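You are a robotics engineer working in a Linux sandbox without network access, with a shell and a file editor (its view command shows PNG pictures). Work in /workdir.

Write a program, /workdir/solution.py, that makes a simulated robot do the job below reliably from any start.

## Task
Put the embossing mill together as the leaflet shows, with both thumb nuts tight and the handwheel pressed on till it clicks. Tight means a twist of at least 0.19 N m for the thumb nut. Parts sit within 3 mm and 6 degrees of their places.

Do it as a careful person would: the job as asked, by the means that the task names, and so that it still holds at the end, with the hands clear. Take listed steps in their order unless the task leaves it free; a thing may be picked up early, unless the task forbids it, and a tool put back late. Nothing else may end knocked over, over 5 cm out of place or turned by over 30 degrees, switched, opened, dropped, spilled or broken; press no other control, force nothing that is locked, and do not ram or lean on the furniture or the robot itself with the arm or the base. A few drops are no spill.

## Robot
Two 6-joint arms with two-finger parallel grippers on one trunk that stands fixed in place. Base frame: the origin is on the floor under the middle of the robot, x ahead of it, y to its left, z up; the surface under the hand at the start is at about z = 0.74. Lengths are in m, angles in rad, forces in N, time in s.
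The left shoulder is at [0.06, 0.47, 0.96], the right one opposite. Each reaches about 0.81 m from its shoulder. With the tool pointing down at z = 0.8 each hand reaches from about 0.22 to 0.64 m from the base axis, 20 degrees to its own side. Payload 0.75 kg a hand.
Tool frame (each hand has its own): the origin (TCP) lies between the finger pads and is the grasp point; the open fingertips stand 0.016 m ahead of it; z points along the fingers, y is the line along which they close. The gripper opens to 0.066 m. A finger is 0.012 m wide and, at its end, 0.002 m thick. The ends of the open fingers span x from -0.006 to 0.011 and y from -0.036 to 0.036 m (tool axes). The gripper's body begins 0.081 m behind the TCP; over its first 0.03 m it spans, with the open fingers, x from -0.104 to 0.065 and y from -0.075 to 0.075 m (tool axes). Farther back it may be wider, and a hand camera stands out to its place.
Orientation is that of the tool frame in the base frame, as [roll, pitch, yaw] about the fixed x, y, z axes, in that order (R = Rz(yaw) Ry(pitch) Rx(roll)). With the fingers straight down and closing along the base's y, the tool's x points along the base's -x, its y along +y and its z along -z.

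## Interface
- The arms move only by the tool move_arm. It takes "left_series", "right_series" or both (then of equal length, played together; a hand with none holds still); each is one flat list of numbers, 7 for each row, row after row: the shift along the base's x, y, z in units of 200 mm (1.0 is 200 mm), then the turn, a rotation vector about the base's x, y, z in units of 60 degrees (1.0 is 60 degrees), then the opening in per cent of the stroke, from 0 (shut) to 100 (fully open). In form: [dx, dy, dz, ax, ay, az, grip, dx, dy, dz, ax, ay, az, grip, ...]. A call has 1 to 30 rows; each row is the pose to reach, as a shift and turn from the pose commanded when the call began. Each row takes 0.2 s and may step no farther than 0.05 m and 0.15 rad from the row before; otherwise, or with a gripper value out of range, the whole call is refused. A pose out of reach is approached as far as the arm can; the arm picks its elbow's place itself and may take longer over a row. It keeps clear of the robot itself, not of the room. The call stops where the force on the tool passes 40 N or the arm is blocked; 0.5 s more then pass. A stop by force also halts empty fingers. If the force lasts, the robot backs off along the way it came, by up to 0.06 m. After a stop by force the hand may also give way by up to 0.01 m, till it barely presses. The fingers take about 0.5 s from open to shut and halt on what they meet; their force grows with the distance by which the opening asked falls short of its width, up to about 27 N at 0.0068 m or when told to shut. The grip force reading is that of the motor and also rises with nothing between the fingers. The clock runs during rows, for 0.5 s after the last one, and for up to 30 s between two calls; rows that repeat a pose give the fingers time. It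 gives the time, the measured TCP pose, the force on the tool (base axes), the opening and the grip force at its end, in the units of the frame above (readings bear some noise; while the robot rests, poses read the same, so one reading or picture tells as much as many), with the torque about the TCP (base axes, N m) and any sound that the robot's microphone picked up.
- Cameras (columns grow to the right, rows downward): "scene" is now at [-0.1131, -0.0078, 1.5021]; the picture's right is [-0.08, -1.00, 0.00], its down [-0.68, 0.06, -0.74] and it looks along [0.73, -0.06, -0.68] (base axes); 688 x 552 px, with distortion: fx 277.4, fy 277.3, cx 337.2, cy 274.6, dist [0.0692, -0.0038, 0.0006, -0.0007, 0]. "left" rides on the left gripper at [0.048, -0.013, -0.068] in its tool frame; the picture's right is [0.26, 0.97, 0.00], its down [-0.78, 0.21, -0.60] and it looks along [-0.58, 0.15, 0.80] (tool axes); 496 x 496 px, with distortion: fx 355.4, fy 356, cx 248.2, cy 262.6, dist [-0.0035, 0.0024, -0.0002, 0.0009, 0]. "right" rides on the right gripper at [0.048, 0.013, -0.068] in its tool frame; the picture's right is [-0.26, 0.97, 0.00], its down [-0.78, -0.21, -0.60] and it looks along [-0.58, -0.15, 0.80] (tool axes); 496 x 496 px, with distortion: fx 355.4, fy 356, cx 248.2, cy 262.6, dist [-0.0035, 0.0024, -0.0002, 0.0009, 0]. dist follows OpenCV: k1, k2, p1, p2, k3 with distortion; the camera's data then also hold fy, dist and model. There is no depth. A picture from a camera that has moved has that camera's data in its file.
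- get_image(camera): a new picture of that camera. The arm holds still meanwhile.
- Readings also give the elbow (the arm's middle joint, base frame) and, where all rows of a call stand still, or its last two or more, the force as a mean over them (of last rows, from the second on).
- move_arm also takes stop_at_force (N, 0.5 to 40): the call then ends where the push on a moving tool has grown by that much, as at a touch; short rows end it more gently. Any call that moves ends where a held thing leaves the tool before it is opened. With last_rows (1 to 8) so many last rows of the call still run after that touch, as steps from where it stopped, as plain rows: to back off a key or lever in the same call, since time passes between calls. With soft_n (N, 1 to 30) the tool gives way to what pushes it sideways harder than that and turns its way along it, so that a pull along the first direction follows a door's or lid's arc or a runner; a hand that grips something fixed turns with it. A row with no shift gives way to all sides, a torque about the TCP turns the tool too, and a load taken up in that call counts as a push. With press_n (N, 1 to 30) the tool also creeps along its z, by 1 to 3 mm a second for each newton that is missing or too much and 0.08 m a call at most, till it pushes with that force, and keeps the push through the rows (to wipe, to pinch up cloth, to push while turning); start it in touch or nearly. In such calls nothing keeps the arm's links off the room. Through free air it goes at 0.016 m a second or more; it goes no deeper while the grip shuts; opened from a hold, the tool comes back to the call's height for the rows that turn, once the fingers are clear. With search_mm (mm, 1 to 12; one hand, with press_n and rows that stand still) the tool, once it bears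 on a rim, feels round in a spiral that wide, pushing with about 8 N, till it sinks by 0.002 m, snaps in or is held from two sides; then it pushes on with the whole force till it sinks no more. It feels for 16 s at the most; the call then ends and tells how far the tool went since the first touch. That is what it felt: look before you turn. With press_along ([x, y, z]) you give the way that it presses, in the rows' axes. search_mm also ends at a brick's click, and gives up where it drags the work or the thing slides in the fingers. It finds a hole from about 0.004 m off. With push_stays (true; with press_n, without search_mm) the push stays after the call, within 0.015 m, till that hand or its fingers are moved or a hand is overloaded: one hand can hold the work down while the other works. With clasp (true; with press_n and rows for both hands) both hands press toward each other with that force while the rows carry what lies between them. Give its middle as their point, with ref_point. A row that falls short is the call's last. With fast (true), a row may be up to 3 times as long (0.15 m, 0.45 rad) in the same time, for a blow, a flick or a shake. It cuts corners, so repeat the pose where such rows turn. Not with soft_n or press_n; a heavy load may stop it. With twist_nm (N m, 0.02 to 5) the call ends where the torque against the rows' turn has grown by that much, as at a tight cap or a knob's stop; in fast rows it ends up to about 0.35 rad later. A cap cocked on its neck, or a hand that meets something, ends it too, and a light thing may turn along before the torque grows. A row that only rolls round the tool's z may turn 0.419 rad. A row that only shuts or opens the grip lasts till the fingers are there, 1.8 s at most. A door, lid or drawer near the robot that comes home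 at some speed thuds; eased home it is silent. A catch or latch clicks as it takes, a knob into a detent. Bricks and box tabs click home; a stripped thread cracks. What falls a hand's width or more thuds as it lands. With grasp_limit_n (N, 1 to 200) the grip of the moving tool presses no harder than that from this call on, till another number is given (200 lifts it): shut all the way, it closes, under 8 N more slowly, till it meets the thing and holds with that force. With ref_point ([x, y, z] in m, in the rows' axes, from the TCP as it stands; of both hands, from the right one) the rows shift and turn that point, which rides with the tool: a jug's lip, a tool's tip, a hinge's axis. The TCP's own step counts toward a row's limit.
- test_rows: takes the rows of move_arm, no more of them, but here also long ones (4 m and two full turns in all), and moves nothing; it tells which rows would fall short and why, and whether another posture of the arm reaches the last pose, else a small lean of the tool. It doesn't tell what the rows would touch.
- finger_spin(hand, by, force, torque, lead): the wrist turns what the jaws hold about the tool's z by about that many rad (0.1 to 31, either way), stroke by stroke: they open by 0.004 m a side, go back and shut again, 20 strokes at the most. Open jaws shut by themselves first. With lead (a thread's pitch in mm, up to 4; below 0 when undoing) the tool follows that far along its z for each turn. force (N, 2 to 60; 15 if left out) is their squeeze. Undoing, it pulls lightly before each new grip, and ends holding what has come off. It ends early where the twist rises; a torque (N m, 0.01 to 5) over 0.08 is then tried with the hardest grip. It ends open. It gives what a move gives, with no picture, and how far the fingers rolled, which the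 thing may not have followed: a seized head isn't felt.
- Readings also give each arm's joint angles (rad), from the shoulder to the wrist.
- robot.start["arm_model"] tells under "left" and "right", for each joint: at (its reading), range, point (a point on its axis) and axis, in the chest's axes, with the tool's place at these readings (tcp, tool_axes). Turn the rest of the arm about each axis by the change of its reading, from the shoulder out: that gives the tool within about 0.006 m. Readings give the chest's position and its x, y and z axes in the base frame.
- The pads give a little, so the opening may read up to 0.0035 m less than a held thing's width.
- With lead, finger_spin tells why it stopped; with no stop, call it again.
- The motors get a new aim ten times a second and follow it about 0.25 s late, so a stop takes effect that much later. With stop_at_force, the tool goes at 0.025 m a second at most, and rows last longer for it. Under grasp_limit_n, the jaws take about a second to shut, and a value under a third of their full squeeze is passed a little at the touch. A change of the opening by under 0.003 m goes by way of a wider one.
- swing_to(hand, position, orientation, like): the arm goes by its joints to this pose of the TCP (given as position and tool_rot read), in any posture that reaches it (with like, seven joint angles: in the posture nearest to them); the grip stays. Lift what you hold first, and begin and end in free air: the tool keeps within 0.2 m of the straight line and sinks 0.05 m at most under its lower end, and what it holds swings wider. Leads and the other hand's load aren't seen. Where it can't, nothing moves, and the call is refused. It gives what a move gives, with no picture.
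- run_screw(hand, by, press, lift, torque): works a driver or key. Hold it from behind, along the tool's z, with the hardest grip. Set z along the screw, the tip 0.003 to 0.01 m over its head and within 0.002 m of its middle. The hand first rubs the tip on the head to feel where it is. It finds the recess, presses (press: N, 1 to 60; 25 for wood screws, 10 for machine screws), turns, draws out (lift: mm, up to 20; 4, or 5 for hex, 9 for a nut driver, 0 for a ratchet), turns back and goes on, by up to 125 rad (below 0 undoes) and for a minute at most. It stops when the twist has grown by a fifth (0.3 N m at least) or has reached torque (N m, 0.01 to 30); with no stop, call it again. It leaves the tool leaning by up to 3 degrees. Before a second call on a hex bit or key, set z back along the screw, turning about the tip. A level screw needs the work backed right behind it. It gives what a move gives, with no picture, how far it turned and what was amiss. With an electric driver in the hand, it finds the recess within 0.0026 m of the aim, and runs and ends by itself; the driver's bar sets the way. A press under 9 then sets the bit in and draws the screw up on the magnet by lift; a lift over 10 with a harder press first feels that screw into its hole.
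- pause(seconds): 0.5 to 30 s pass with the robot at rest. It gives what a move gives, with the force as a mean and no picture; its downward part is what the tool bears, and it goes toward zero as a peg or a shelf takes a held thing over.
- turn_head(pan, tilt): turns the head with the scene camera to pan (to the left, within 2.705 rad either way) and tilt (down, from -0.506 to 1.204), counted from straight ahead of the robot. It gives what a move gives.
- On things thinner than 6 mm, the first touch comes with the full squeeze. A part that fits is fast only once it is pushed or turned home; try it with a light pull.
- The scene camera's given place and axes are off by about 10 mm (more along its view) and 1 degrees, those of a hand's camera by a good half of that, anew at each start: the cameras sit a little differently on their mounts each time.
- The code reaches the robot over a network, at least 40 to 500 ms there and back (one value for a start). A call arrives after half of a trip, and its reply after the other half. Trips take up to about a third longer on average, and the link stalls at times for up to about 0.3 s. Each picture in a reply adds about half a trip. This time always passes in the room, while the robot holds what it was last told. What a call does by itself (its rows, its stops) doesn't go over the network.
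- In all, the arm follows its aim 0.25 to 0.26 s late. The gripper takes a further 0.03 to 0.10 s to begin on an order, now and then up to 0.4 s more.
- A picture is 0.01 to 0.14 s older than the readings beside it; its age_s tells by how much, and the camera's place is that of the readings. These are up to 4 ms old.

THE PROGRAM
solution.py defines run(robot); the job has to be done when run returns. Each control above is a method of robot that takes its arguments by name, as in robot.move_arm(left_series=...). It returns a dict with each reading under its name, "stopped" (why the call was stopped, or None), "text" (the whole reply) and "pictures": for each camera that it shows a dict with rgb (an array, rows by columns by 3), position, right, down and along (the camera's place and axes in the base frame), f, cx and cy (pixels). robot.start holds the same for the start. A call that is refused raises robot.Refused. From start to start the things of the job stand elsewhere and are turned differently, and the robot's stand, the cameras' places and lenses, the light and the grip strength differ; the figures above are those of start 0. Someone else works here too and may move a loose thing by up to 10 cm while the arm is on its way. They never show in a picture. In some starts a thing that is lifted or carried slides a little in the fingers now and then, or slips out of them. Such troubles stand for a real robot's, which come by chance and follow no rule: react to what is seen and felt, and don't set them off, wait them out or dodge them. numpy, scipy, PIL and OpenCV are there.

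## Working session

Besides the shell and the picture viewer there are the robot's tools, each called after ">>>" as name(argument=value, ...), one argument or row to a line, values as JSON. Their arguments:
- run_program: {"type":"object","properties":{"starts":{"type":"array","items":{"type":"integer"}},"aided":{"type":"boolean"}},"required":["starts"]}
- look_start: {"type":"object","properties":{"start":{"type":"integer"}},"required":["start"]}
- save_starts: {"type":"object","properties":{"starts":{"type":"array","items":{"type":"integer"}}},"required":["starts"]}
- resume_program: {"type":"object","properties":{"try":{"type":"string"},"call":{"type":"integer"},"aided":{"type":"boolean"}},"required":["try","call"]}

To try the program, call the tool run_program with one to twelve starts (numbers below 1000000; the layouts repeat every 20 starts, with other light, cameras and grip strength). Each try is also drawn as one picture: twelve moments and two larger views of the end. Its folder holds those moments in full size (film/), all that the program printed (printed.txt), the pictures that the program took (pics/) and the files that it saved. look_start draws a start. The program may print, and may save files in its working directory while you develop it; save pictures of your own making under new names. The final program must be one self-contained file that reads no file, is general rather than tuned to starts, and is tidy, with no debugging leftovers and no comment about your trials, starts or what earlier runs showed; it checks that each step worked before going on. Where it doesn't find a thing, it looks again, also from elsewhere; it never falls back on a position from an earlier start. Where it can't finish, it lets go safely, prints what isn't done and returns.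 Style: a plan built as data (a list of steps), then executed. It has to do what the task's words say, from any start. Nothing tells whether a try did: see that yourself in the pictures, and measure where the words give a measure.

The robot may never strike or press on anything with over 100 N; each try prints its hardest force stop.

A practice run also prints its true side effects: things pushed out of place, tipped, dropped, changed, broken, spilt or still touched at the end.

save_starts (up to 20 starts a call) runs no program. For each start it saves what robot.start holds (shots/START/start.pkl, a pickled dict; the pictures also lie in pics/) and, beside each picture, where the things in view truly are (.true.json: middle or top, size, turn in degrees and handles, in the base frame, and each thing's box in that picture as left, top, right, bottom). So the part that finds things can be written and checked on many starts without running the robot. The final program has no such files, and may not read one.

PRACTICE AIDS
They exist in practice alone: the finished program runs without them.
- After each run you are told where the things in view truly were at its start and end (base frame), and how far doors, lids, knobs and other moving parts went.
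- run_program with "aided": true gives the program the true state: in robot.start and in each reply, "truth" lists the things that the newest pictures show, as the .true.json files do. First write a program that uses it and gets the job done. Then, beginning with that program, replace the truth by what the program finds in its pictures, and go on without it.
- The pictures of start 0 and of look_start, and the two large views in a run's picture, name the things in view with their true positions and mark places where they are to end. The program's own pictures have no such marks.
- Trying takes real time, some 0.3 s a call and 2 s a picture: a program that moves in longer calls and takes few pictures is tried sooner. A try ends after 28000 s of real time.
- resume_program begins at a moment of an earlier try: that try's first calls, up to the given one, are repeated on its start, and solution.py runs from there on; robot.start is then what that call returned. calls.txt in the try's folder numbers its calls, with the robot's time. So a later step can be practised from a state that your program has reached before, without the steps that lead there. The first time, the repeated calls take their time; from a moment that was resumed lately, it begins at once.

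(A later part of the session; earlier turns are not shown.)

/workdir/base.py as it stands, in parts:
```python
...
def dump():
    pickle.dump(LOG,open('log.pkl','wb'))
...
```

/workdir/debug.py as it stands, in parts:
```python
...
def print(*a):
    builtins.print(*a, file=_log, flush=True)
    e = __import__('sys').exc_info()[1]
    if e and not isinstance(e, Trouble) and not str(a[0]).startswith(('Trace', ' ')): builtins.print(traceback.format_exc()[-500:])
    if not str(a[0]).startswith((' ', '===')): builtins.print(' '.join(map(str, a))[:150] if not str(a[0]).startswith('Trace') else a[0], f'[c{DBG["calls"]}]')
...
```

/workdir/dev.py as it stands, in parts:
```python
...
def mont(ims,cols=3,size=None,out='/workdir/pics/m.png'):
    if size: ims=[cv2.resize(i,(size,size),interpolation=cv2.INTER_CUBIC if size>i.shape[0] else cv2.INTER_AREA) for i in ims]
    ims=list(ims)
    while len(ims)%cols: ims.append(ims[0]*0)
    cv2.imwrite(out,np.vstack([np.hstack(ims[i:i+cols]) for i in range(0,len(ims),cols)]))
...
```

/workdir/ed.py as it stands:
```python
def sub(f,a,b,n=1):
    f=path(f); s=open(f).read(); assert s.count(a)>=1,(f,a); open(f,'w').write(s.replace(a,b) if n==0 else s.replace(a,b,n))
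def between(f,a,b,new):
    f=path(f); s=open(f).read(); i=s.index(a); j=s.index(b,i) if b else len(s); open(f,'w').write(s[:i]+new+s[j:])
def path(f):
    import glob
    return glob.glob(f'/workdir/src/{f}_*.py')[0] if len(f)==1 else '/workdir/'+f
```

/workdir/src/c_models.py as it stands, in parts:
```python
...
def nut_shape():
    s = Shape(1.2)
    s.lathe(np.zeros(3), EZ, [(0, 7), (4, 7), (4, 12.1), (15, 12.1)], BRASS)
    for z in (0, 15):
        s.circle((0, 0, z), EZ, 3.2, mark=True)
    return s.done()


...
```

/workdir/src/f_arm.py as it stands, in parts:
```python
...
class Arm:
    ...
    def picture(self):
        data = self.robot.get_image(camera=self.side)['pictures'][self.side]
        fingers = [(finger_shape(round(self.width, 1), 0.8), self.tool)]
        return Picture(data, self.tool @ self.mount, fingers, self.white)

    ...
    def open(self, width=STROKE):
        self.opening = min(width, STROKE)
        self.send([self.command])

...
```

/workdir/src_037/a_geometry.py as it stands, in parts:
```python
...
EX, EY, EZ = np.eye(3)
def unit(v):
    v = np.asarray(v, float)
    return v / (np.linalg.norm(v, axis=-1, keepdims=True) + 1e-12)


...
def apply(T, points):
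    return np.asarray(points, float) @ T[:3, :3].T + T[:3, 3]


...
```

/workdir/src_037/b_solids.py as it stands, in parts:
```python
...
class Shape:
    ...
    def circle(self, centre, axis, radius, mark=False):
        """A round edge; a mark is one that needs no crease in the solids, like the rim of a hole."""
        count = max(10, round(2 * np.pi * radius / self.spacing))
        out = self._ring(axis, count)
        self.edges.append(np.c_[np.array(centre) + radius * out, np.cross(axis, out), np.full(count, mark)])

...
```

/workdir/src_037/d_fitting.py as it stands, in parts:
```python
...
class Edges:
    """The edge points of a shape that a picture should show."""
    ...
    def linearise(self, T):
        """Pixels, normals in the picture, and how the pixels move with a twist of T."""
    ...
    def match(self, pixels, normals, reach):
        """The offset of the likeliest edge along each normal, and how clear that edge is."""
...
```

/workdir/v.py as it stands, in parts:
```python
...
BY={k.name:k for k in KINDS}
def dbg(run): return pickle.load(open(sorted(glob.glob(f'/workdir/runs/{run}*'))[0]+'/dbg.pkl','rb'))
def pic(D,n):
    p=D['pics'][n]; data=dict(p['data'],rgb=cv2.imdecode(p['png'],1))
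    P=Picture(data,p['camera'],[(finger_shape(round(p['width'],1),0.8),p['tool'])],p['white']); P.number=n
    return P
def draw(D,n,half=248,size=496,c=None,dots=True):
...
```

```bash
cd /workdir; cat > t31.py <<'E'
import pickle,sys
o=pickle.load(open('/workdir/fa.pkl','rb'))+pickle.load(open('/workdir/fb.pkl','rb'))
W=lambda s,e:(e-8*s)/(s-0.3)
for beta in (0.1,0.15,0.2):
  print('beta',beta)
  for name in ('thumb nut','handwheel','brass roller'):
    rows=[]
    for r in o:
        if r[2]!=name or min(r[6],r[7])<0.33: continue
        wa,wb=W(r[6],r[8]),W(r[7],r[9]); d=r[9]-r[8]+(0.3-beta)*(wb-wa)
        wrong=(r[0]=='040_start33' and r[1]>=131 and name=='thumb nut') or (r[0]=='037_start26' and name=='handwheel' and 142<=r[1]<=170)
        rows.append((wrong,d,r[0],r[1],wb-wa))
    bad=sorted(r[1] for r in rows if r[0]); good=sorted((r for r in rows if not r[0]),key=lambda r:-r[1])
    print(' ',name,'wrong:',['%.0f'%x for x in bad]); print('    right:',[(r[2][:3]+r[2][9:],r[3],round(r[1],1),round(r[4])) for r in good[:8]], 'median %.1f'%good[len(good)//2][1])
E
python3 t31.py; python3 - <<'E'
import sys; sys.argv=['x']
from v import *
ims=[]
for run,n in [('038_start12',177),('038_start12',176),('037_start22',94),('037_start28',106),('038_start9',154),('038_start3',136),('037_start34',107),('037_start28',104)]:
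    ims.append(draw(dbg(run),n,110,370,dots=False))
mont(ims,4)
E
```

```text
beta 0.1
  thumb nut wrong: ['-0', '1', '2', '3', '3', '3', '4', '4', '4', '4', '6', '6', '7', '7', '7', '8', '8', '9', '9', '9', '10', '10', '11', '15']
    right: [('03812', 177, 0.2, 0), ('03722', 94, -0.9, 16), ('03734', 107, -3.2, 17), ('04033', 115, -4.6, 17), ('03725', 118, -5.1, 17), ('03728', 106, -5.2, 2), ('03728', 119, -5.5, 18), ('03812', 185, -5.6, 16)] median -12.5
  handwheel wrong: ['12', '12', '12', '12', '12', '12', '12', '12', '12', '12', '12', '12', '12', '12', '13', '13', '13', '13', '13', '13', '13', '13', '13', '14', '15', '18']
    right: [('03724', 162, 3.7, 39), ('03722', 156, 3.5, 39), ('03727', 173, 3.2, 39), ('04029', 145, 2.8, 39), ('03734', 144, 2.6, 39), ('03725', 138, 1.9, 40), ('04031', 147, 1.9, 39), ('03812', 253, 1.7, 43)] median -3.6
  brass roller wrong: []
    right: [('03728', 64, -2.5, 19), ('04030', 50, -2.8, -8), ('03728', 63, -3.2, 19), ('03728', 73, -5.7, 20), ('03728', 65, -6.5, 20), ('03728', 70, -7.0, 19), ('03728', 72, -7.2, 19), ('03728', 71, -7.5, 19)] median -18.8
beta 0.15
  thumb nut wrong: ['-1', '0', '1', '2', '2', '2', '3', '3', '3', '4', '5', '5', '6', '6', '6', '7', '7', '8', '8', '9', '9', '10', '10', '14']
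    right: [('03812', 177, 0.2, 0), ('03722', 94, -1.7, 16), ('03734', 107, -4.1, 17), ('03728', 106, -5.3, 2), ('04033', 115, -5.5, 17), ('0383', 136, -6.0, 2), ('0389', 154, -6.0, 0), ('03725', 118, -6.0, 17)] median -13.4
  handwheel wrong: ['9', '10', '10', '10', '10', '10', '10', '10', '10', '10', '10', '10', '10', '10', '11', '11', '11', '11', '11', '11', '11', '11', '11', '12', '13', '16']
    right: [('03724', 162, 1.7, 39), ('03722', 156, 1.5, 39), ('03727', 173, 1.2, 39), ('04029', 145, 0.9, 39), ('03734', 144, 0.6, 39), ('04031', 147, -0.1, 39), ('03725', 138, -0.1, 40), ('03812', 236, -0.4, 39)] median -5.6
  brass roller wrong: []
    right: [('04030', 50, -2.4, -8), ('03728', 64, -3.4, 19), ('03728', 63, -4.2, 19), ('03728', 73, -6.7, 20), ('03728', 65, -7.5, 20), ('03728', 70, -8.0, 19), ('03728', 72, -8.1, 19), ('03728', 71, -8.5, 19)] median -17.9
beta 0.2
  thumb nut wrong: ['-2', '-1', '0', '1', '2', '2', '2', '2', '2', '3', '4', '4', '5', '5', '6', '7', '7', '7', '7', '8', '8', '9', '9', '13']
    right: [('03812', 177, 0.2, 0), ('03722', 94, -2.5, 16), ('03734', 107, -4.9, 17), ('03728', 106, -5.4, 2), ('0389', 154, -5.9, 0), ('0383', 136, -6.1, 2), ('04033', 115, -6.3, 17), ('03725', 118, -6.8, 17)] median -14.3
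  handwheel wrong: ['7', '8', '8', '8', '8', '8', '8', '8', '8', '8', '8', '8', '8', '9', '9', '9', '9', '9', '9', '9', '9', '9', '9', '10', '11', '14']
    right: [('03724', 162, -0.2, 39), ('03722', 156, -0.4, 39), ('03727', 173, -0.7, 39), ('04029', 145, -1.1, 39), ('03734', 144, -1.3, 39), ('04031', 147, -2.0, 39), ('03725', 138, -2.1, 40), ('03812', 236, -2.4, 39)] median -7.6
  brass roller wrong: []
    right: [('04030', 50, -2.0, -8), ('03728', 64, -4.4, 19), ('03728', 63, -5.1, 19), ('03728', 73, -7.6, 20), ('03728', 65, -8.5, 20), ('03728', 70, -8.9, 19), ('03728', 72, -9.1, 19), ('03728', 61, -9.3, -9)] median -17.0
```

View /workdir/pics/m.png

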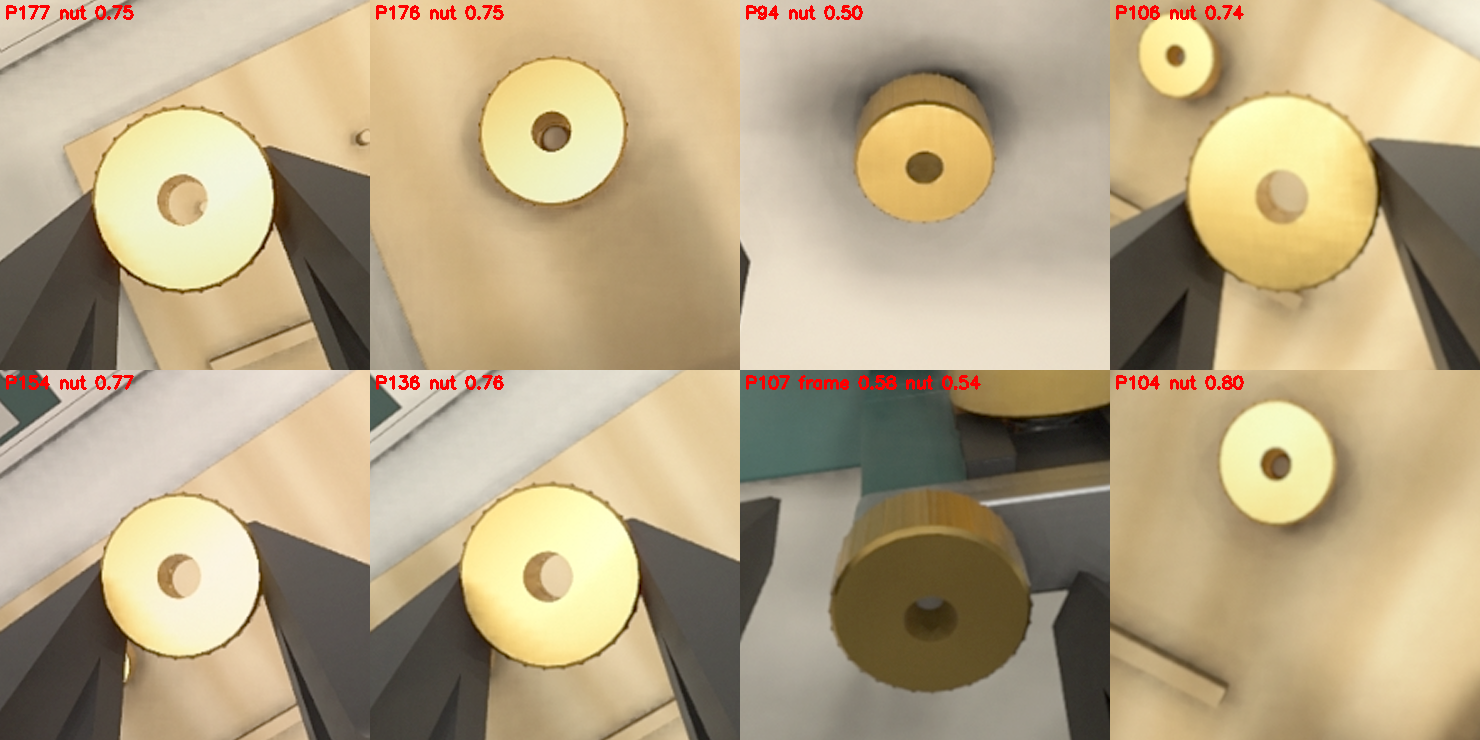

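```bash
cd /workdir; cat src/b_solids.py | sed -n 1,134p; sed -n '/def wheel_shape/,/return/p' src/c_models.py; sed -n '/^class Kind/,/^def /p' src/c_models.py; python3 v.py 040_start33 135:60 135:60n 133:80 133:80n
```

```text
# ---------------------------------------------------------------- solid models

class Shape:
    """A union of convex solids, with points along its edges."""

    SIDES = 18

    def __init__(self, spacing=1.5):
        self.spacing = spacing
        self.solids, self.stuff, self.corners = [], [], []
        self.edges, self.cones = [], []

    def _solid(self, low, high, stuff):
        low, high = np.array(low, float), np.array(high, float)
        points = np.r_[low, high]
        faces = [low, high] + [np.array([low[i - 1], low[i], high[i], high[i - 1]]) for i in range(len(low))]
        planes = []
        for face in faces:
            middle = face.mean(0)
            normal = unit(np.cross(face - middle, np.roll(face, -1, 0) - middle).sum(0))
            normal *= np.sign(normal @ (middle - points.mean(0)))
            planes.append(np.r_[normal, (points @ normal).max()])
        self.solids.append(np.array(planes + [planes[0]] * (self.SIDES + 2 - len(planes))))
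        self.stuff.append(stuff)
        self.corners.append(points)

    def line(self, a, b):
        a, b = np.array(a, float), np.array(b, float)
        count = max(1, round(np.linalg.norm(b - a) / self.spacing - 0.3))
        along = (np.arange(count)[:, None] + 0.8) / (count + 0.6)
        self.edges.append(np.c_[a + along * (b - a), np.tile(unit(b - a), (count, 1)), np.zeros(count)])

    def circle(self, centre, axis, radius, mark=False):
        """A round edge; a mark is one that needs no crease in the solids, like the rim of a hole."""
        count = max(10, round(2 * np.pi * radius / self.spacing))
        out = self._ring(axis, count)
        self.edges.append(np.c_[np.array(centre) + radius * out, np.cross(axis, out), np.full(count, mark)])

    @staticmethod
    def _ring(axis, count):
        u = np.roll(axis, 1)
        phase = np.arange(count)[:, None] * 2 * np.pi / count
        return np.cos(phase) * u + np.sin(phase) * np.cross(axis, u)

    def loft(self, low, high, stuff, edges=True):
        self._solid(low, high, stuff)
        for i in range(len(low) if edges else 0):
            self.line(low[i - 1], low[i])
            self.line(high[i - 1], high[i])
            self.line(low[i], high[i])

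    def box(self, x, y, z, stuff, top=None, edges=True):
        """A box over the given spans; top gives other x and y spans for its upper face."""
        def face(x, y, z):
            return [(x[0], y[0], z), (x[1], y[0], z), (x[1], y[1], z), (x[0], y[1], z)]
        self.loft(face(x, y, z[0]), face(*(top or (x, y)), z[1]), stuff, edges)

    def lathe(self, origin, axis, profile, stuff):
        """A turned body; the profile lists (place along the axis, radius)."""
        ring = self._ring(axis, self.SIDES)
        for (s0, r0), (s1, r1) in zip(profile, profile[1:]):
            if s0 != s1:
                a, b = origin + s0 * axis, origin + s1 * axis
                self._solid(a + r0 * ring, b + r1 * ring, stuff)
                self.cones.append((a, b, r0, r1))
        for s, r in profile:
            self.circle(origin + s * axis, axis, r)

    def done(self):
        self.planes = np.array(self.solids, np.float32)
        self.stuff = np.array(self.stuff)
        self.middles = np.array([(c.min(0) + c.max(0)) / 2 for c in self.corners])
        self.radii = np.array([np.linalg.norm(c - m, axis=1).max() for c, m in zip(self.corners, self.middles)])
        self.edges = np.concatenate(self.edges or [np.zeros((0, 7))])
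        return self

    def carrying(self, bodies):
        """This shape with other (shape, pose) pairs on it, which hide its edges and add none."""
        s = Shape()
        s.edges, s.cones = [self.edges], self.cones
        for shape, T in [(self, np.eye(4))] + bodies:
            for corners, stuff in zip(shape.corners, shape.stuff):
                s._solid(*np.split(apply(T, corners), 2), stuff)
        return s.done()

    def outline(self, eye):
        """Edge points, their tangents and marks, with the outlines of round solids seen from eye."""
        found = [self.edges]
        for a, b, r0, r1 in self.cones:
            length, axis = np.linalg.norm(b - a), unit(b - a)
            height = (eye - a) @ axis
            across = eye - a - height * axis
            cos = np.clip((r0 + (r1 - r0) * height / length) / (np.linalg.norm(across) + 1e-9), -1, 1)
            count = max(1, round(length / self.spacing - 0.3))
            along = (np.arange(count)[:, None] + 0.8) / (count + 0.6)
            for side in (-1, 1):
                out = cos * unit(across) + side * np.sqrt(1 - cos * cos) * np.cross(axis, unit(across))
                start, end = a + r0 * out, b + r1 * out
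                found.append(np.c_[start + along * (end - start), np.tile(unit(end - start), (count, 1)),
                                   np.zeros(count)])
        found = np.concatenate(found)
        return found[:, :3], found[:, 3:6], found[:, 6] > 0

    def cast(self, eye, rays):
        """For unit rays from eye: distance, stuff and surface normal of the first hit."""
        distance, stuff, normal = np.full(len(rays), np.inf), np.zeros(len(rays), int), np.zeros((len(rays), 3))
        to = self.middles - eye
        ray, solid = np.nonzero((to * to).sum(1) - (rays @ to.T) ** 2 < self.radii ** 2)
        planes = self.planes[solid]
        rate = np.einsum('npk,nk->np', planes[..., :3], rays[ray].astype(np.float32)) + 1e-12
        t = (self.planes[..., 3] - self.planes[..., :3] @ eye.astype(np.float32))[solid] / rate
        entering = np.where(rate < 0, t, -np.inf)
        enter = entering.max(1, initial=-np.inf)
        hit = np.nonzero((enter > 0) & (enter < np.where(rate > 0, t, np.inf).min(1, initial=np.inf)))[0]
        hit = hit[np.argsort(-enter[hit])]
        distance[ray[hit]], stuff[ray[hit]] = enter[hit], self.stuff[solid[hit]]
        normal[ray[hit]] = planes[hit, entering[hit].argmax(1), :3]
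        return distance, stuff, normal

    def depth(self, points):
        """How far points lie inside the shape; outside it is negative."""
        return (self.planes[..., 3, None] - self.planes[..., :3] @ points.T.astype(np.float32)).min(1).max(0)


def cast(bodies, eye, rays):
    """The first hits among (shape, pose) pairs."""
    distance, stuff, normal = np.full(len(rays), np.inf), np.zeros(len(rays), int), np.zeros((len(rays), 3))
    for shape, T in bodies:
        d, s, n = shape.cast(apply(inv(T), eye), rays @ T[:3, :3])
        nearer = d < distance
        distance[nearer], stuff[nearer], normal[nearer] = d[nearer], s[nearer], n[nearer] @ T[:3, :3].T
    return distance, stuff, normal


def wheel_shape():
    """The handwheel: its hub's face is at x = 0."""
    s = Shape()
    s.lathe(np.zeros(3), EX, [(0, 9.55), (5.2, 9.55), (5.2, 25.85), (21.4, 25.85)], RED)
    s.circle((0, 0, 0), EX, 4.1, mark=True)
    return s.done()
class Kind:
    """A kind of part.  Its origin is at the middle of its foot, or on its axis."""
    name: str
    shape: Shape
    stuff: int
    twins: list                 # turns that leave the part looking and working the same
    rests: list                 # the ways in which it can lie on a level surface, the handiest first
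    grips: list = ()            # (tool pose in the part's frame, opening when shut on it, cost)
    turning: list = ()          # further grips, for turning a part over that has fallen
    steady: float = 18.0        # let go at this tilt, it still tips back into its rest
    axis: np.ndarray = None     # the axis of a round part
    holes: np.ndarray = None    # the line from one hole of a plate to the other
    flip: np.ndarray = None     # a turn that leaves the part looking much the same, though it is not

    def __post_init__(self):
        self.corners = np.concatenate(self.shape.corners)
        self.body = [c for c, stuff in zip(self.shape.corners, self.shape.stuff) if stuff == self.stuff]
        body = np.concatenate(self.body)
        self.middle = (body.min(0) + body.max(0)) / 2

    @cached_property
    def lying(self):
        """All the ways in which it can lie, at every twelve degrees."""
        ways = []
        for T in (turn(EZ, yaw) @ rest for rest in self.rests for yaw in range(0, 360, 12)):
            if all(self.apart(T, U) > 2 for U in ways):
                ways.append(T)
        return ways

    def apart(self, T, U):
        """By how many degrees two poses differ."""
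        return np.degrees(np.linalg.norm(rotvec(inv(self.nearest(T, U)) @ U)))

    def foot(self, T):
        return apply(T, self.corners)[:, 2].min()

    def nearest(self, T, wanted):
        """Of the poses that mean the same as T, the one that is turned most like wanted."""
        best = max((T @ twin for twin in self.twins), key=lambda U: np.trace(U[:3, :3].T @ wanted[:3, :3]))
        if self.axis is not None:
            best = best @ turn(self.axis, np.degrees(rotvec(inv(best) @ wanted) @ self.axis))
        return best


def grip(point, closing, lean=0.0, depth=0.0):
```

```bash
cd /workdir; cat > t32.py <<'E'
from v import *
def telling(picture, kind, T, others):
    both=[Edges(picture,kind.shape,U,others) for U in (T,T@kind.flip)]
    if min(len(e.points) for e in both)==0: return [(0,0,0)]*2
    lin=[e.linearise(U)[:2] for e,U in zip(both,(T,T@kind.flip))]
    out=[]
    for e,(px,nr),(other,_) in zip(both,lin,lin[::-1]):
        own=np.linalg.norm(px[:,None]-other,axis=2).min(1)>OWN*picture.focal[0]/np.linalg.norm(picture.eye-T[:3,3])
        off,clear=e.match(px,nr,1.5)
        out.append((e.weight[own].sum(),(clear*e.weight)[own].sum(),(clear*np.exp(-0.5*(off/1.5)**2)*e.weight)[own].sum()))
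    return out
OWN=1.3
if __name__=='__main__':
  out=[]
  for r in sys.argv[2:]:
    for d in sorted(glob.glob(f'runs/{r}*')):
      run=d.split('/')[-1]
      try: D=pickle.load(open(d+'/dbg.pkl','rb'))
      except Exception: continue
      best={}
      for f in D['fits']:
        if f['name'] in ('thumb nut','handwheel','brass roller') and f['score']>0.42:
            k=(f['pic'],f['name'],tuple((apply(f['pose'],BY[f['name']].middle)[:2]/40).round()))
            if k not in best or f['score']>best[k]['score']: best[k]=f
      for (n,name,_),f in best.items():
        kind=BY[name]; cam=D['pics'][n]['camera']; dist=np.linalg.norm(apply(f['pose'],kind.middle)-cam[:3,3])
        P=pic(D,n); others=[(BY[k].shape,T) for k,T in f['others'] if k in BY]
        facing=unit(cam[:3,3]-f['pose'][:3,3])@(f['pose'][:3,:3]@kind.axis)
        out.append((run,n,name,dist,facing,f['score'],f['pose'],*telling(P,kind,f['pose'],others)))
  pickle.dump(out,open(sys.argv[1],'wb'))
E
python3 - <<'E'
from ed import *
sub('c',"""        s.circle((0, 0, z), EZ, 3.2, mark=True)
""","""        s.circle((0, 0, z), EZ, 3.2, mark=True)
    s.circle((0, 0, 0), EZ, 7, mark=True)
""")
sub('c',"""    s.circle((0, 0, 0), EX, 4.1, mark=True)
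""","""    for radius in (4.1, 9.55):
        s.circle((0, 0, 0), EX, radius, mark=True)
""")
E
(timeout 560 python3 t32.py fa.pkl 040 038 > o1.txt 2>&1 & timeout 560 python3 t32.py fb.pkl 037 036 > o2.txt 2>&1; wait); cat o1.txt o2.txt; cat > t33.py <<'E'
import pickle,sys,numpy as np
o=pickle.load(open('/workdir/fa.pkl','rb'))+pickle.load(open('/workdir/fb.pkl','rb'))
k=int(sys.argv[1]); beta=float(sys.argv[2])
for name in ('thumb nut','handwheel','brass roller'):
  for near in (True,False):
    x=[((r[8][k]-beta*r[8][0])-(r[7][k]-beta*r[7][0]),r) for r in o if r[2]==name and (r[3]<175)==near]
    x.sort(key=lambda a:-a[0]); print(name,'near' if near else 'far',len(x),'percentiles',np.percentile([a[0] for a in x],[10,50,80,90]).round(1))
    print('  ',' '.join(f'{r[0][:3]}/{r[0][9:]}:{r[1]}={d:.1f}' for d,r in x[:42 if near else 25]))
E
python3 t33.py 1 0.3;  python3 t33.py 2 0.25
```

```text
thumb nut near 1007 percentiles [-24.  -18.8 -14.  -11.4]
   040/33:149=37.8 040/33:153=36.2 040/33:135=35.9 040/33:159=35.4 040/33:157=35.2 040/33:151=35.2 040/33:161=34.8 040/33:155=34.7 040/33:137=34.2 040/33:138=33.2 040/33:134=33.0 040/33:143=29.8 040/33:131=29.4 040/33:133=27.5 040/33:140=25.8 040/33:142=24.8 040/33:139=24.4 040/33:141=24.1 040/33:132=21.8 040/33:146=18.7 040/33:147=18.5 040/33:145=17.8 040/33:150=17.5 040/33:144=17.2 037/25:87=16.1 037/27:108=12.3 038/3:166=0.6 036/16:118=-5.8 036/16:117=-5.8 036/16:119=-6.1 037/24:105=-6.2 038/12:145=-6.3 037/34:92=-6.9 036/19:92=-7.0 040/31:113=-7.1 037/34:112=-7.1 040/29:93=-7.2 037/27:97=-7.2 036/18:93=-7.3 038/3:136=-7.3 037/27:109=-7.4 036/16:92=-7.5
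thumb nut far 245 percentiles [-13.3   6.1  14.7  17.9]
   037/27:104=24.0 037/27:105=23.0 038/12:180=22.5 036/16:113=21.9 040/29:12=21.8 037/25:11=21.7 037/24:11=20.8 040/29:12=20.1 036/20:11=19.9 036/19:11=19.8 040/43:11=19.8 037/34:11=19.7 036/19:11=19.1 040/41:11=19.1 036/15:11=19.1 040/32:11=19.0 036/18:11=18.9 037/27:11=18.7 036/14:11=18.6 040/54:11=18.6 036/14:11=18.4 040/33:98=18.3 037/34:11=18.1 037/22:11=18.0 037/25:11=18.0
handwheel near 213 percentiles [-20.8 -19.6  -2.8  40.6]
   037/26:143=44.8 037/26:142=43.0 037/26:145=42.7 037/26:146=41.4 037/26:155=41.4 037/26:162=41.2 037/26:153=41.2 037/26:159=41.1 037/26:166=41.0 037/26:150=41.0 037/26:164=41.0 037/26:149=41.0 037/26:161=41.0 037/26:157=41.0 037/26:160=40.9 037/26:168=40.9 037/26:165=40.8 037/26:158=40.8 037/26:147=40.8 037/26:152=40.8 037/26:163=40.7 037/26:151=40.7 037/26:154=40.6 037/26:167=40.5 037/26:148=40.4 037/26:144=39.1 038/26:233=11.5 036/21:135=11.1 036/16:150=9.9 040/31:148=5.9 036/21:134=5.1 038/26:232=4.8 036/16:149=4.2 040/31:147=1.1 037/27:173=0.8 040/32:136=-0.2 037/22:156=-0.9 040/31:147=-1.1 040/29:145=-1.3 037/24:162=-1.5 036/17:174=-1.7 038/9:235=-2.0
handwheel far 50 percentiles [-20.7  16.9  25.6  26.2]
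   037/26:172=31.2 036/14:11=27.6 037/34:11=27.1 040/54:11=26.7 040/29:12=26.7 040/33:11=26.1 037/27:11=26.1 036/19:11=26.1 036/21:11=25.8 037/25:11=25.7 036/18:11=25.6 036/15:11=24.7 040/32:11=23.9 040/41:11=23.1 038/3:11=22.9 036/17:11=22.9 037/24:11=22.7 037/22:11=22.7 040/31:11=22.5 038/9:12=22.4 040/43:11=21.0 040/30:11=20.9 038/26:11=20.2 036/16:11=19.1 037/23:11=17.0
brass roller near 254 percentiles [-19.2 -15.7 -12.5 -11.3]
   038/12:70=-7.9 037/28:73=-8.4 037/28:63=-8.6 040/30:50=-8.8 040/43:54=-9.1 037/34:58=-9.1 037/28:65=-9.3 037/34:59=-9.4 037/28:64=-9.4 038/12:71=-9.5 037/26:55=-10.2 038/12:72=-10.2 037/28:68=-10.3 037/28:72=-10.3 038/12:74=-10.5 040/43:55=-10.5 037/34:57=-10.6 037/34:56=-10.6 038/12:73=-10.6 037/28:67=-10.7 037/28:66=-10.8 036/17:62=-10.8 036/16:53=-11.1 037/28:71=-11.1 037/28:70=-11.2 036/19:55=-11.3 036/16:52=-11.4 040/33:58=-11.4 037/28:69=-11.4 037/28:58=-11.4 037/22:49=-11.5 037/34:54=-11.5 037/34:55=-11.6 040/54:58=-11.7 037/34:53=-11.7 037/23:54=-11.8 038/9:88=-12.0 037/34:60=-12.0 038/26:73=-12.0 037/28:57=-12.1 040/32:49=-12.1 036/16:58=-12.1
brass roller far 45 percentiles [-31.8 -28.  -25.  -14.7]
   038/3:65=-0.9 038/26:66=-5.4 038/9:82=-7.3 038/12:65=-8.0 038/9:82=-8.8 036/17:12=-23.4 036/19:12=-23.6 037/26:12=-24.9 040/33:12=-24.9 040/29:13=-25.0 037/27:12=-25.1 040/32:12=-25.1 038/26:77=-26.3 038/26:12=-26.5 038/12:76=-26.7 038/26:76=-26.7 038/12:78=-26.8 036/16:12=-27.1 037/24:12=-27.2 038/3:75=-27.3 038/3:12=-27.4 040/54:15=-27.8 040/41:12=-28.0 038/3:76=-28.1 038/9:93=-28.2
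thumb nut near 1007 percentiles [-21.8 -18.7 -15.6 -11.1]
   040/33:153=30.2 040/33:149=29.2 040/33:155=27.7 040/33:157=26.6 040/33:161=26.4 040/33:159=26.1 040/33:131=24.1 040/33:137=23.0 040/33:134=21.4 040/33:151=20.7 040/33:135=18.4 037/25:87=17.9 040/33:138=14.9 040/33:140=13.5 040/33:143=13.2 040/33:146=13.2 040/33:142=13.2 040/33:141=13.1 040/33:133=12.9 040/33:132=12.6 040/33:139=12.0 040/33:147=11.8 037/27:108=11.0 040/33:150=10.7 040/33:145=10.4 040/33:144=7.8 036/18:93=-6.1 038/12:145=-6.1 037/24:105=-6.2 037/34:92=-6.5 036/19:92=-6.6 036/16:117=-6.6 037/27:109=-6.6 036/16:118=-6.8 038/3:136=-6.9 037/22:86=-6.9 040/31:113=-6.9 037/34:112=-6.9 036/16:92=-7.1 037/22:123=-7.1 040/31:95=-7.1 040/43:94=-7.2
thumb nut far 245 percentiles [-18.7  -8.7   1.9   4.8]
   037/27:105=21.2 037/27:104=20.8 040/30:92=17.2 040/30:93=12.6 037/24:126=9.2 037/22:90=8.9 037/22:91=8.6 036/17:139=7.1 037/28:11=6.7 040/31:11=6.1 040/33:127=5.6 037/27:11=5.6 038/3:11=5.5 037/22:11=5.5 040/54:11=5.4 037/28:11=5.4 036/14:11=5.3 037/25:11=5.2 037/22:11=5.1 036/17:11=5.1 037/34:11=5.1 036/17:11=5.1 036/20:11=4.9 036/14:11=4.9 037/25:11=4.8
handwheel near 213 percentiles [-17.8 -16.8  -3.5  20.6]
   037/26:142=33.4 037/26:143=26.8 037/26:144=23.0 037/26:145=22.1 037/26:157=21.9 037/26:155=21.8 037/26:159=21.8 037/26:162=21.8 037/26:158=21.6 037/26:149=21.6 037/26:153=21.5 037/26:166=21.3 037/26:152=21.1 037/26:160=21.0 037/26:165=21.0 037/26:168=20.9 037/26:150=20.9 037/26:154=20.9 037/26:164=20.8 037/26:147=20.7 037/26:167=20.7 037/26:146=20.7 037/26:161=20.6 037/26:163=20.5 037/26:151=20.1 037/26:148=19.9 038/26:233=15.4 036/21:135=14.8 036/16:150=14.2 040/31:148=12.4 038/26:232=6.7 036/21:134=6.1 036/16:149=5.2 040/31:147=3.2 037/27:173=-0.8 037/24:162=-0.8 037/22:156=-1.7 040/32:136=-1.8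 040/29:145=-1.8 037/34:144=-2.7 037/25:138=-2.9 036/20:146=-3.0
handwheel far 50 percentiles [-17.6  11.6  19.2  20.6]
   037/27:11=22.4 040/31:11=22.1 040/29:12=20.8 040/30:11=20.8 040/32:11=20.6 037/25:11=20.6 038/3:11=20.3 037/34:11=20.2 036/14:11=20.2 037/26:172=19.8 036/17:11=19.1 036/21:11=19.0 037/24:11=18.8 040/33:11=18.3 036/15:11=17.8 038/9:12=17.4 040/54:11=16.8 037/22:11=16.4 036/19:11=14.4 036/16:11=14.1 037/23:11=13.9 036/18:11=13.8 037/28:11=13.5 040/41:11=13.1 038/26:11=12.7
brass roller near 254 percentiles [-18.8 -15.6 -12.6 -10.6]
   037/28:63=-6.7 037/28:64=-6.9 037/28:73=-7.6 038/12:70=-7.9 040/30:50=-8.1 037/28:65=-8.4 037/28:72=-9.1 037/34:58=-9.1 040/43:54=-9.3 037/28:68=-9.4 036/16:53=-9.7 040/33:58=-9.7 037/28:67=-9.7 037/24:69=-9.8 037/34:59=-9.9 038/12:71=-9.9 037/28:66=-9.9 037/28:71=-10.1 037/28:69=-10.2 037/28:70=-10.2 036/16:52=-10.2 037/26:55=-10.2 036/19:55=-10.2 037/34:56=-10.3 037/34:57=-10.5 040/43:55=-10.5 037/22:49=-10.8 038/12:72=-10.8 038/12:74=-11.1 036/17:62=-11.2 038/26:73=-11.2 037/28:57=-11.3 038/12:73=-11.3 040/54:58=-11.5 037/26:54=-11.5 040/32:49=-11.6 037/34:54=-11.6 037/34:53=-11.6 037/28:58=-11.7 037/34:55=-11.8 037/23:54=-11.8 040/31:58=-11.9
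brass roller far 45 percentiles [-28.9 -25.9 -22.6 -10.5]
   038/3:65=-1.3 038/12:65=-3.6 038/9:82=-4.0 038/26:66=-4.1 038/9:82=-4.9 036/16:12=-18.9 040/31:12=-22.2 036/21:12=-22.5 040/33:12=-22.6 036/18:12=-22.6 036/19:12=-22.7 037/26:12=-23.1 036/15:12=-24.1 038/3:12=-24.2 038/3:76=-24.2 038/9:93=-24.5 038/26:77=-24.6 040/30:12=-24.9 038/12:78=-25.3 038/12:76=-25.5 037/34:12=-25.7 040/43:12=-25.8 040/29:13=-25.9 038/26:12=-26.1 037/22:12=-26.2
```

```bash
cd /workdir; cat > t34.py <<'E'
from v import *
o=pickle.load(open('/workdir/fa.pkl','rb'))+pickle.load(open('/workdir/fb.pkl','rb'))
sc=lambda r,k=1,b=0.3:(r[8][k]-b*r[8][0])-(r[7][k]-b*r[7][0])
for k,b in ((1,0.3),(1,0.4),(1,0.5),(2,0.25),(2,0.35)):
  print('--',k,b)
  x=[r for r in o if r[2]=='thumb nut' and r[1]<14 and abs(r[6][2,2])>0.9]
  print('nut far, for wrong way:',np.percentile([sc(r,k,b)*np.sign(r[6][2,2]) for r in x],[0,10,50,90,100]).round(1),len(x))
  x=[r for r in o if r[2]=='handwheel' and r[1]<14 and abs(r[6][0,0])>0.9]
  print('wheel far, x-axis sign*score:',np.percentile([sc(r,k,b)*np.sign(r[6][0,0]) for r in x],[0,10,50,90,100]).round(1),len(x))
ims=[]
for run,n in [('037_start25',87),('037_start27',108),('038_start3',166),('038_start26',233),('036_start21',135),('036_start16',150),('040_start31',148),('040_start31',147)]:
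    ims.append(draw(dbg(run),n,130,370))
    print([(r[2],round(r[3]),round(r[4],2),np.round(r[7],1),np.round(r[8],1)) for r in o if r[0]==run and r[1]==n])
mont(ims,4)
E
python3 t34.py
```

```text
-- 1 0.3
nut far, for wrong way: [ 8.7 12.2 16.8 19.8 21.8] 58Traceback (most recent call last):
  File "/workdir/t34.py", line 9, in <module>
    print('wheel far, x-axis sign*score:',np.percentile([sc(r,k,b)*np.sign(r[6][0,0]) for r in x],[0,10,50,90,100]).round(1),len(x))
                                          ~~~~~~~~~~~~~^^^^^^^^^^^^^^^^^^^^^^^^^^^^^^^^^^^^^^^^^^^^^^^^^^^^^^^^^^^^
    return _quantile_unchecked(
        a, q, axis, out, overwrite_input, method, keepdims, weights)
    return _ureduce(a,
                    func=_quantile_ureduce_func,
    ...<5 lines>...
                    overwrite_input=overwrite_input,
                    method=method)
    r = func(a, **kwargs)
    result = _quantile(arr,
                       quantiles=q,
    ...<2 lines>...
                       out=out,
                       weights=wgt)
    slices_having_nans = np.isnan(arr[-1, ...])
                                  ~~~^^^^^^^^^
IndexError: index -1 is out of bounds for axis 0 with size 0
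```

View /workdir/pics/m.png

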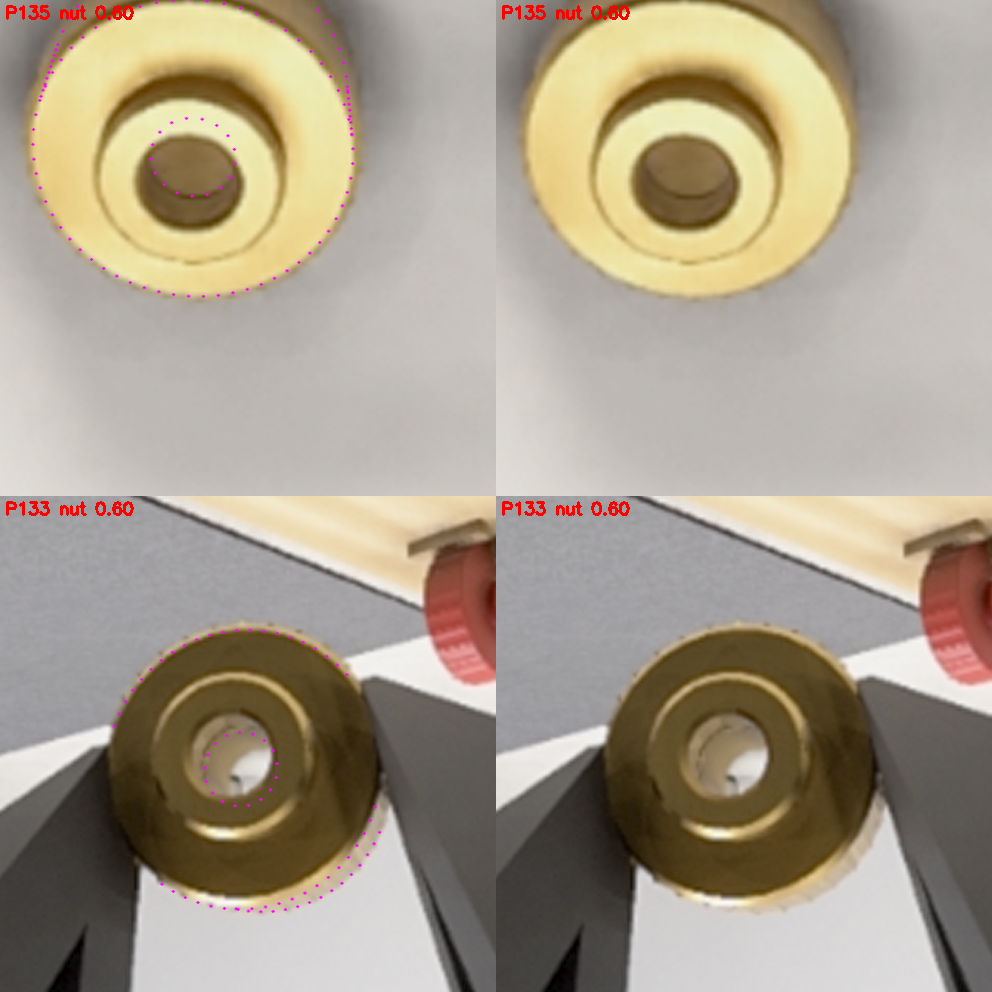

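```bash
cd /workdir; cat > t34.py <<'E'
from v import *
o=pickle.load(open('/workdir/fa.pkl','rb'))+pickle.load(open('/workdir/fb.pkl','rb'))
ims=[]
for run,n in [('037_start25',87),('037_start27',108),('038_start3',166),('038_start26',233),('036_start21',135),('036_start16',150),('040_start31',148),('040_start31',147)]:
    ims.append(draw(dbg(run),n,150,370))
    print([(r[2],round(r[3]),round(r[4],2),np.round(r[7],1),np.round(r[8],1)) for r in o if r[0]==run and r[1]==n])
mont(ims,4)
E
python3 t34.py
```

```text
[('thumb nut', 140, np.float64(0.83), array([7.7, 7.6, 7.5]), array([63.3,  9.1,  1.4])), ('thumb nut', 137, np.float64(-0.78), array([57.4,  5.8,  1.3]), array([6.7, 6.6, 6.5]))]
[('thumb nut', 114, np.float64(0.75), array([3.4, 3.4, 3.3]), array([39.8,  0.3,  0.2])), ('thumb nut', 111, np.float64(-0.67), array([37.1,  0.7,  0.2]), array([2.7, 2.7, 2.6]))]
[('thumb nut', 123, np.float64(0.36), array([26.5, 18. , 17.5]), array([41.4, 23.1, 10.9]))]
[('handwheel', 106, np.float64(0.66), array([0., 0., 0.]), array([71.8,  9.8,  2.5])), ('handwheel', 103, np.float64(-0.49), array([71.8, 10. ,  2.6]), array([0., 0., 0.]))]
[('handwheel', 111, np.float64(0.64), array([0., 0., 0.]), array([71.7, 10.4,  3.2])), ('handwheel', 108, np.float64(-0.47), array([71.8, 10.4,  3.1]), array([0., 0., 0.]))]
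[('handwheel', 114, np.float64(0.66), array([0., 0., 0.]), array([71.7, 11.5,  3.5])), ('handwheel', 111, np.float64(-0.5), array([71.6, 11.6,  3.7]), array([0., 0., 0.]))]
[('handwheel', 121, np.float64(0.62), array([0., 0., 0.]), array([71.2, 14.6,  5.5])), ('handwheel', 119, np.float64(-0.46), array([71.2, 15.5,  5.4]), array([0., 0., 0.]))]
[('handwheel', 154, np.float64(0.54), array([0., 0., 0.]), array([70.5, 20. , 14.1])), ('handwheel', 152, np.float64(-0.41), array([70.4, 20. , 14.4]), array([0., 0., 0.]))]
```

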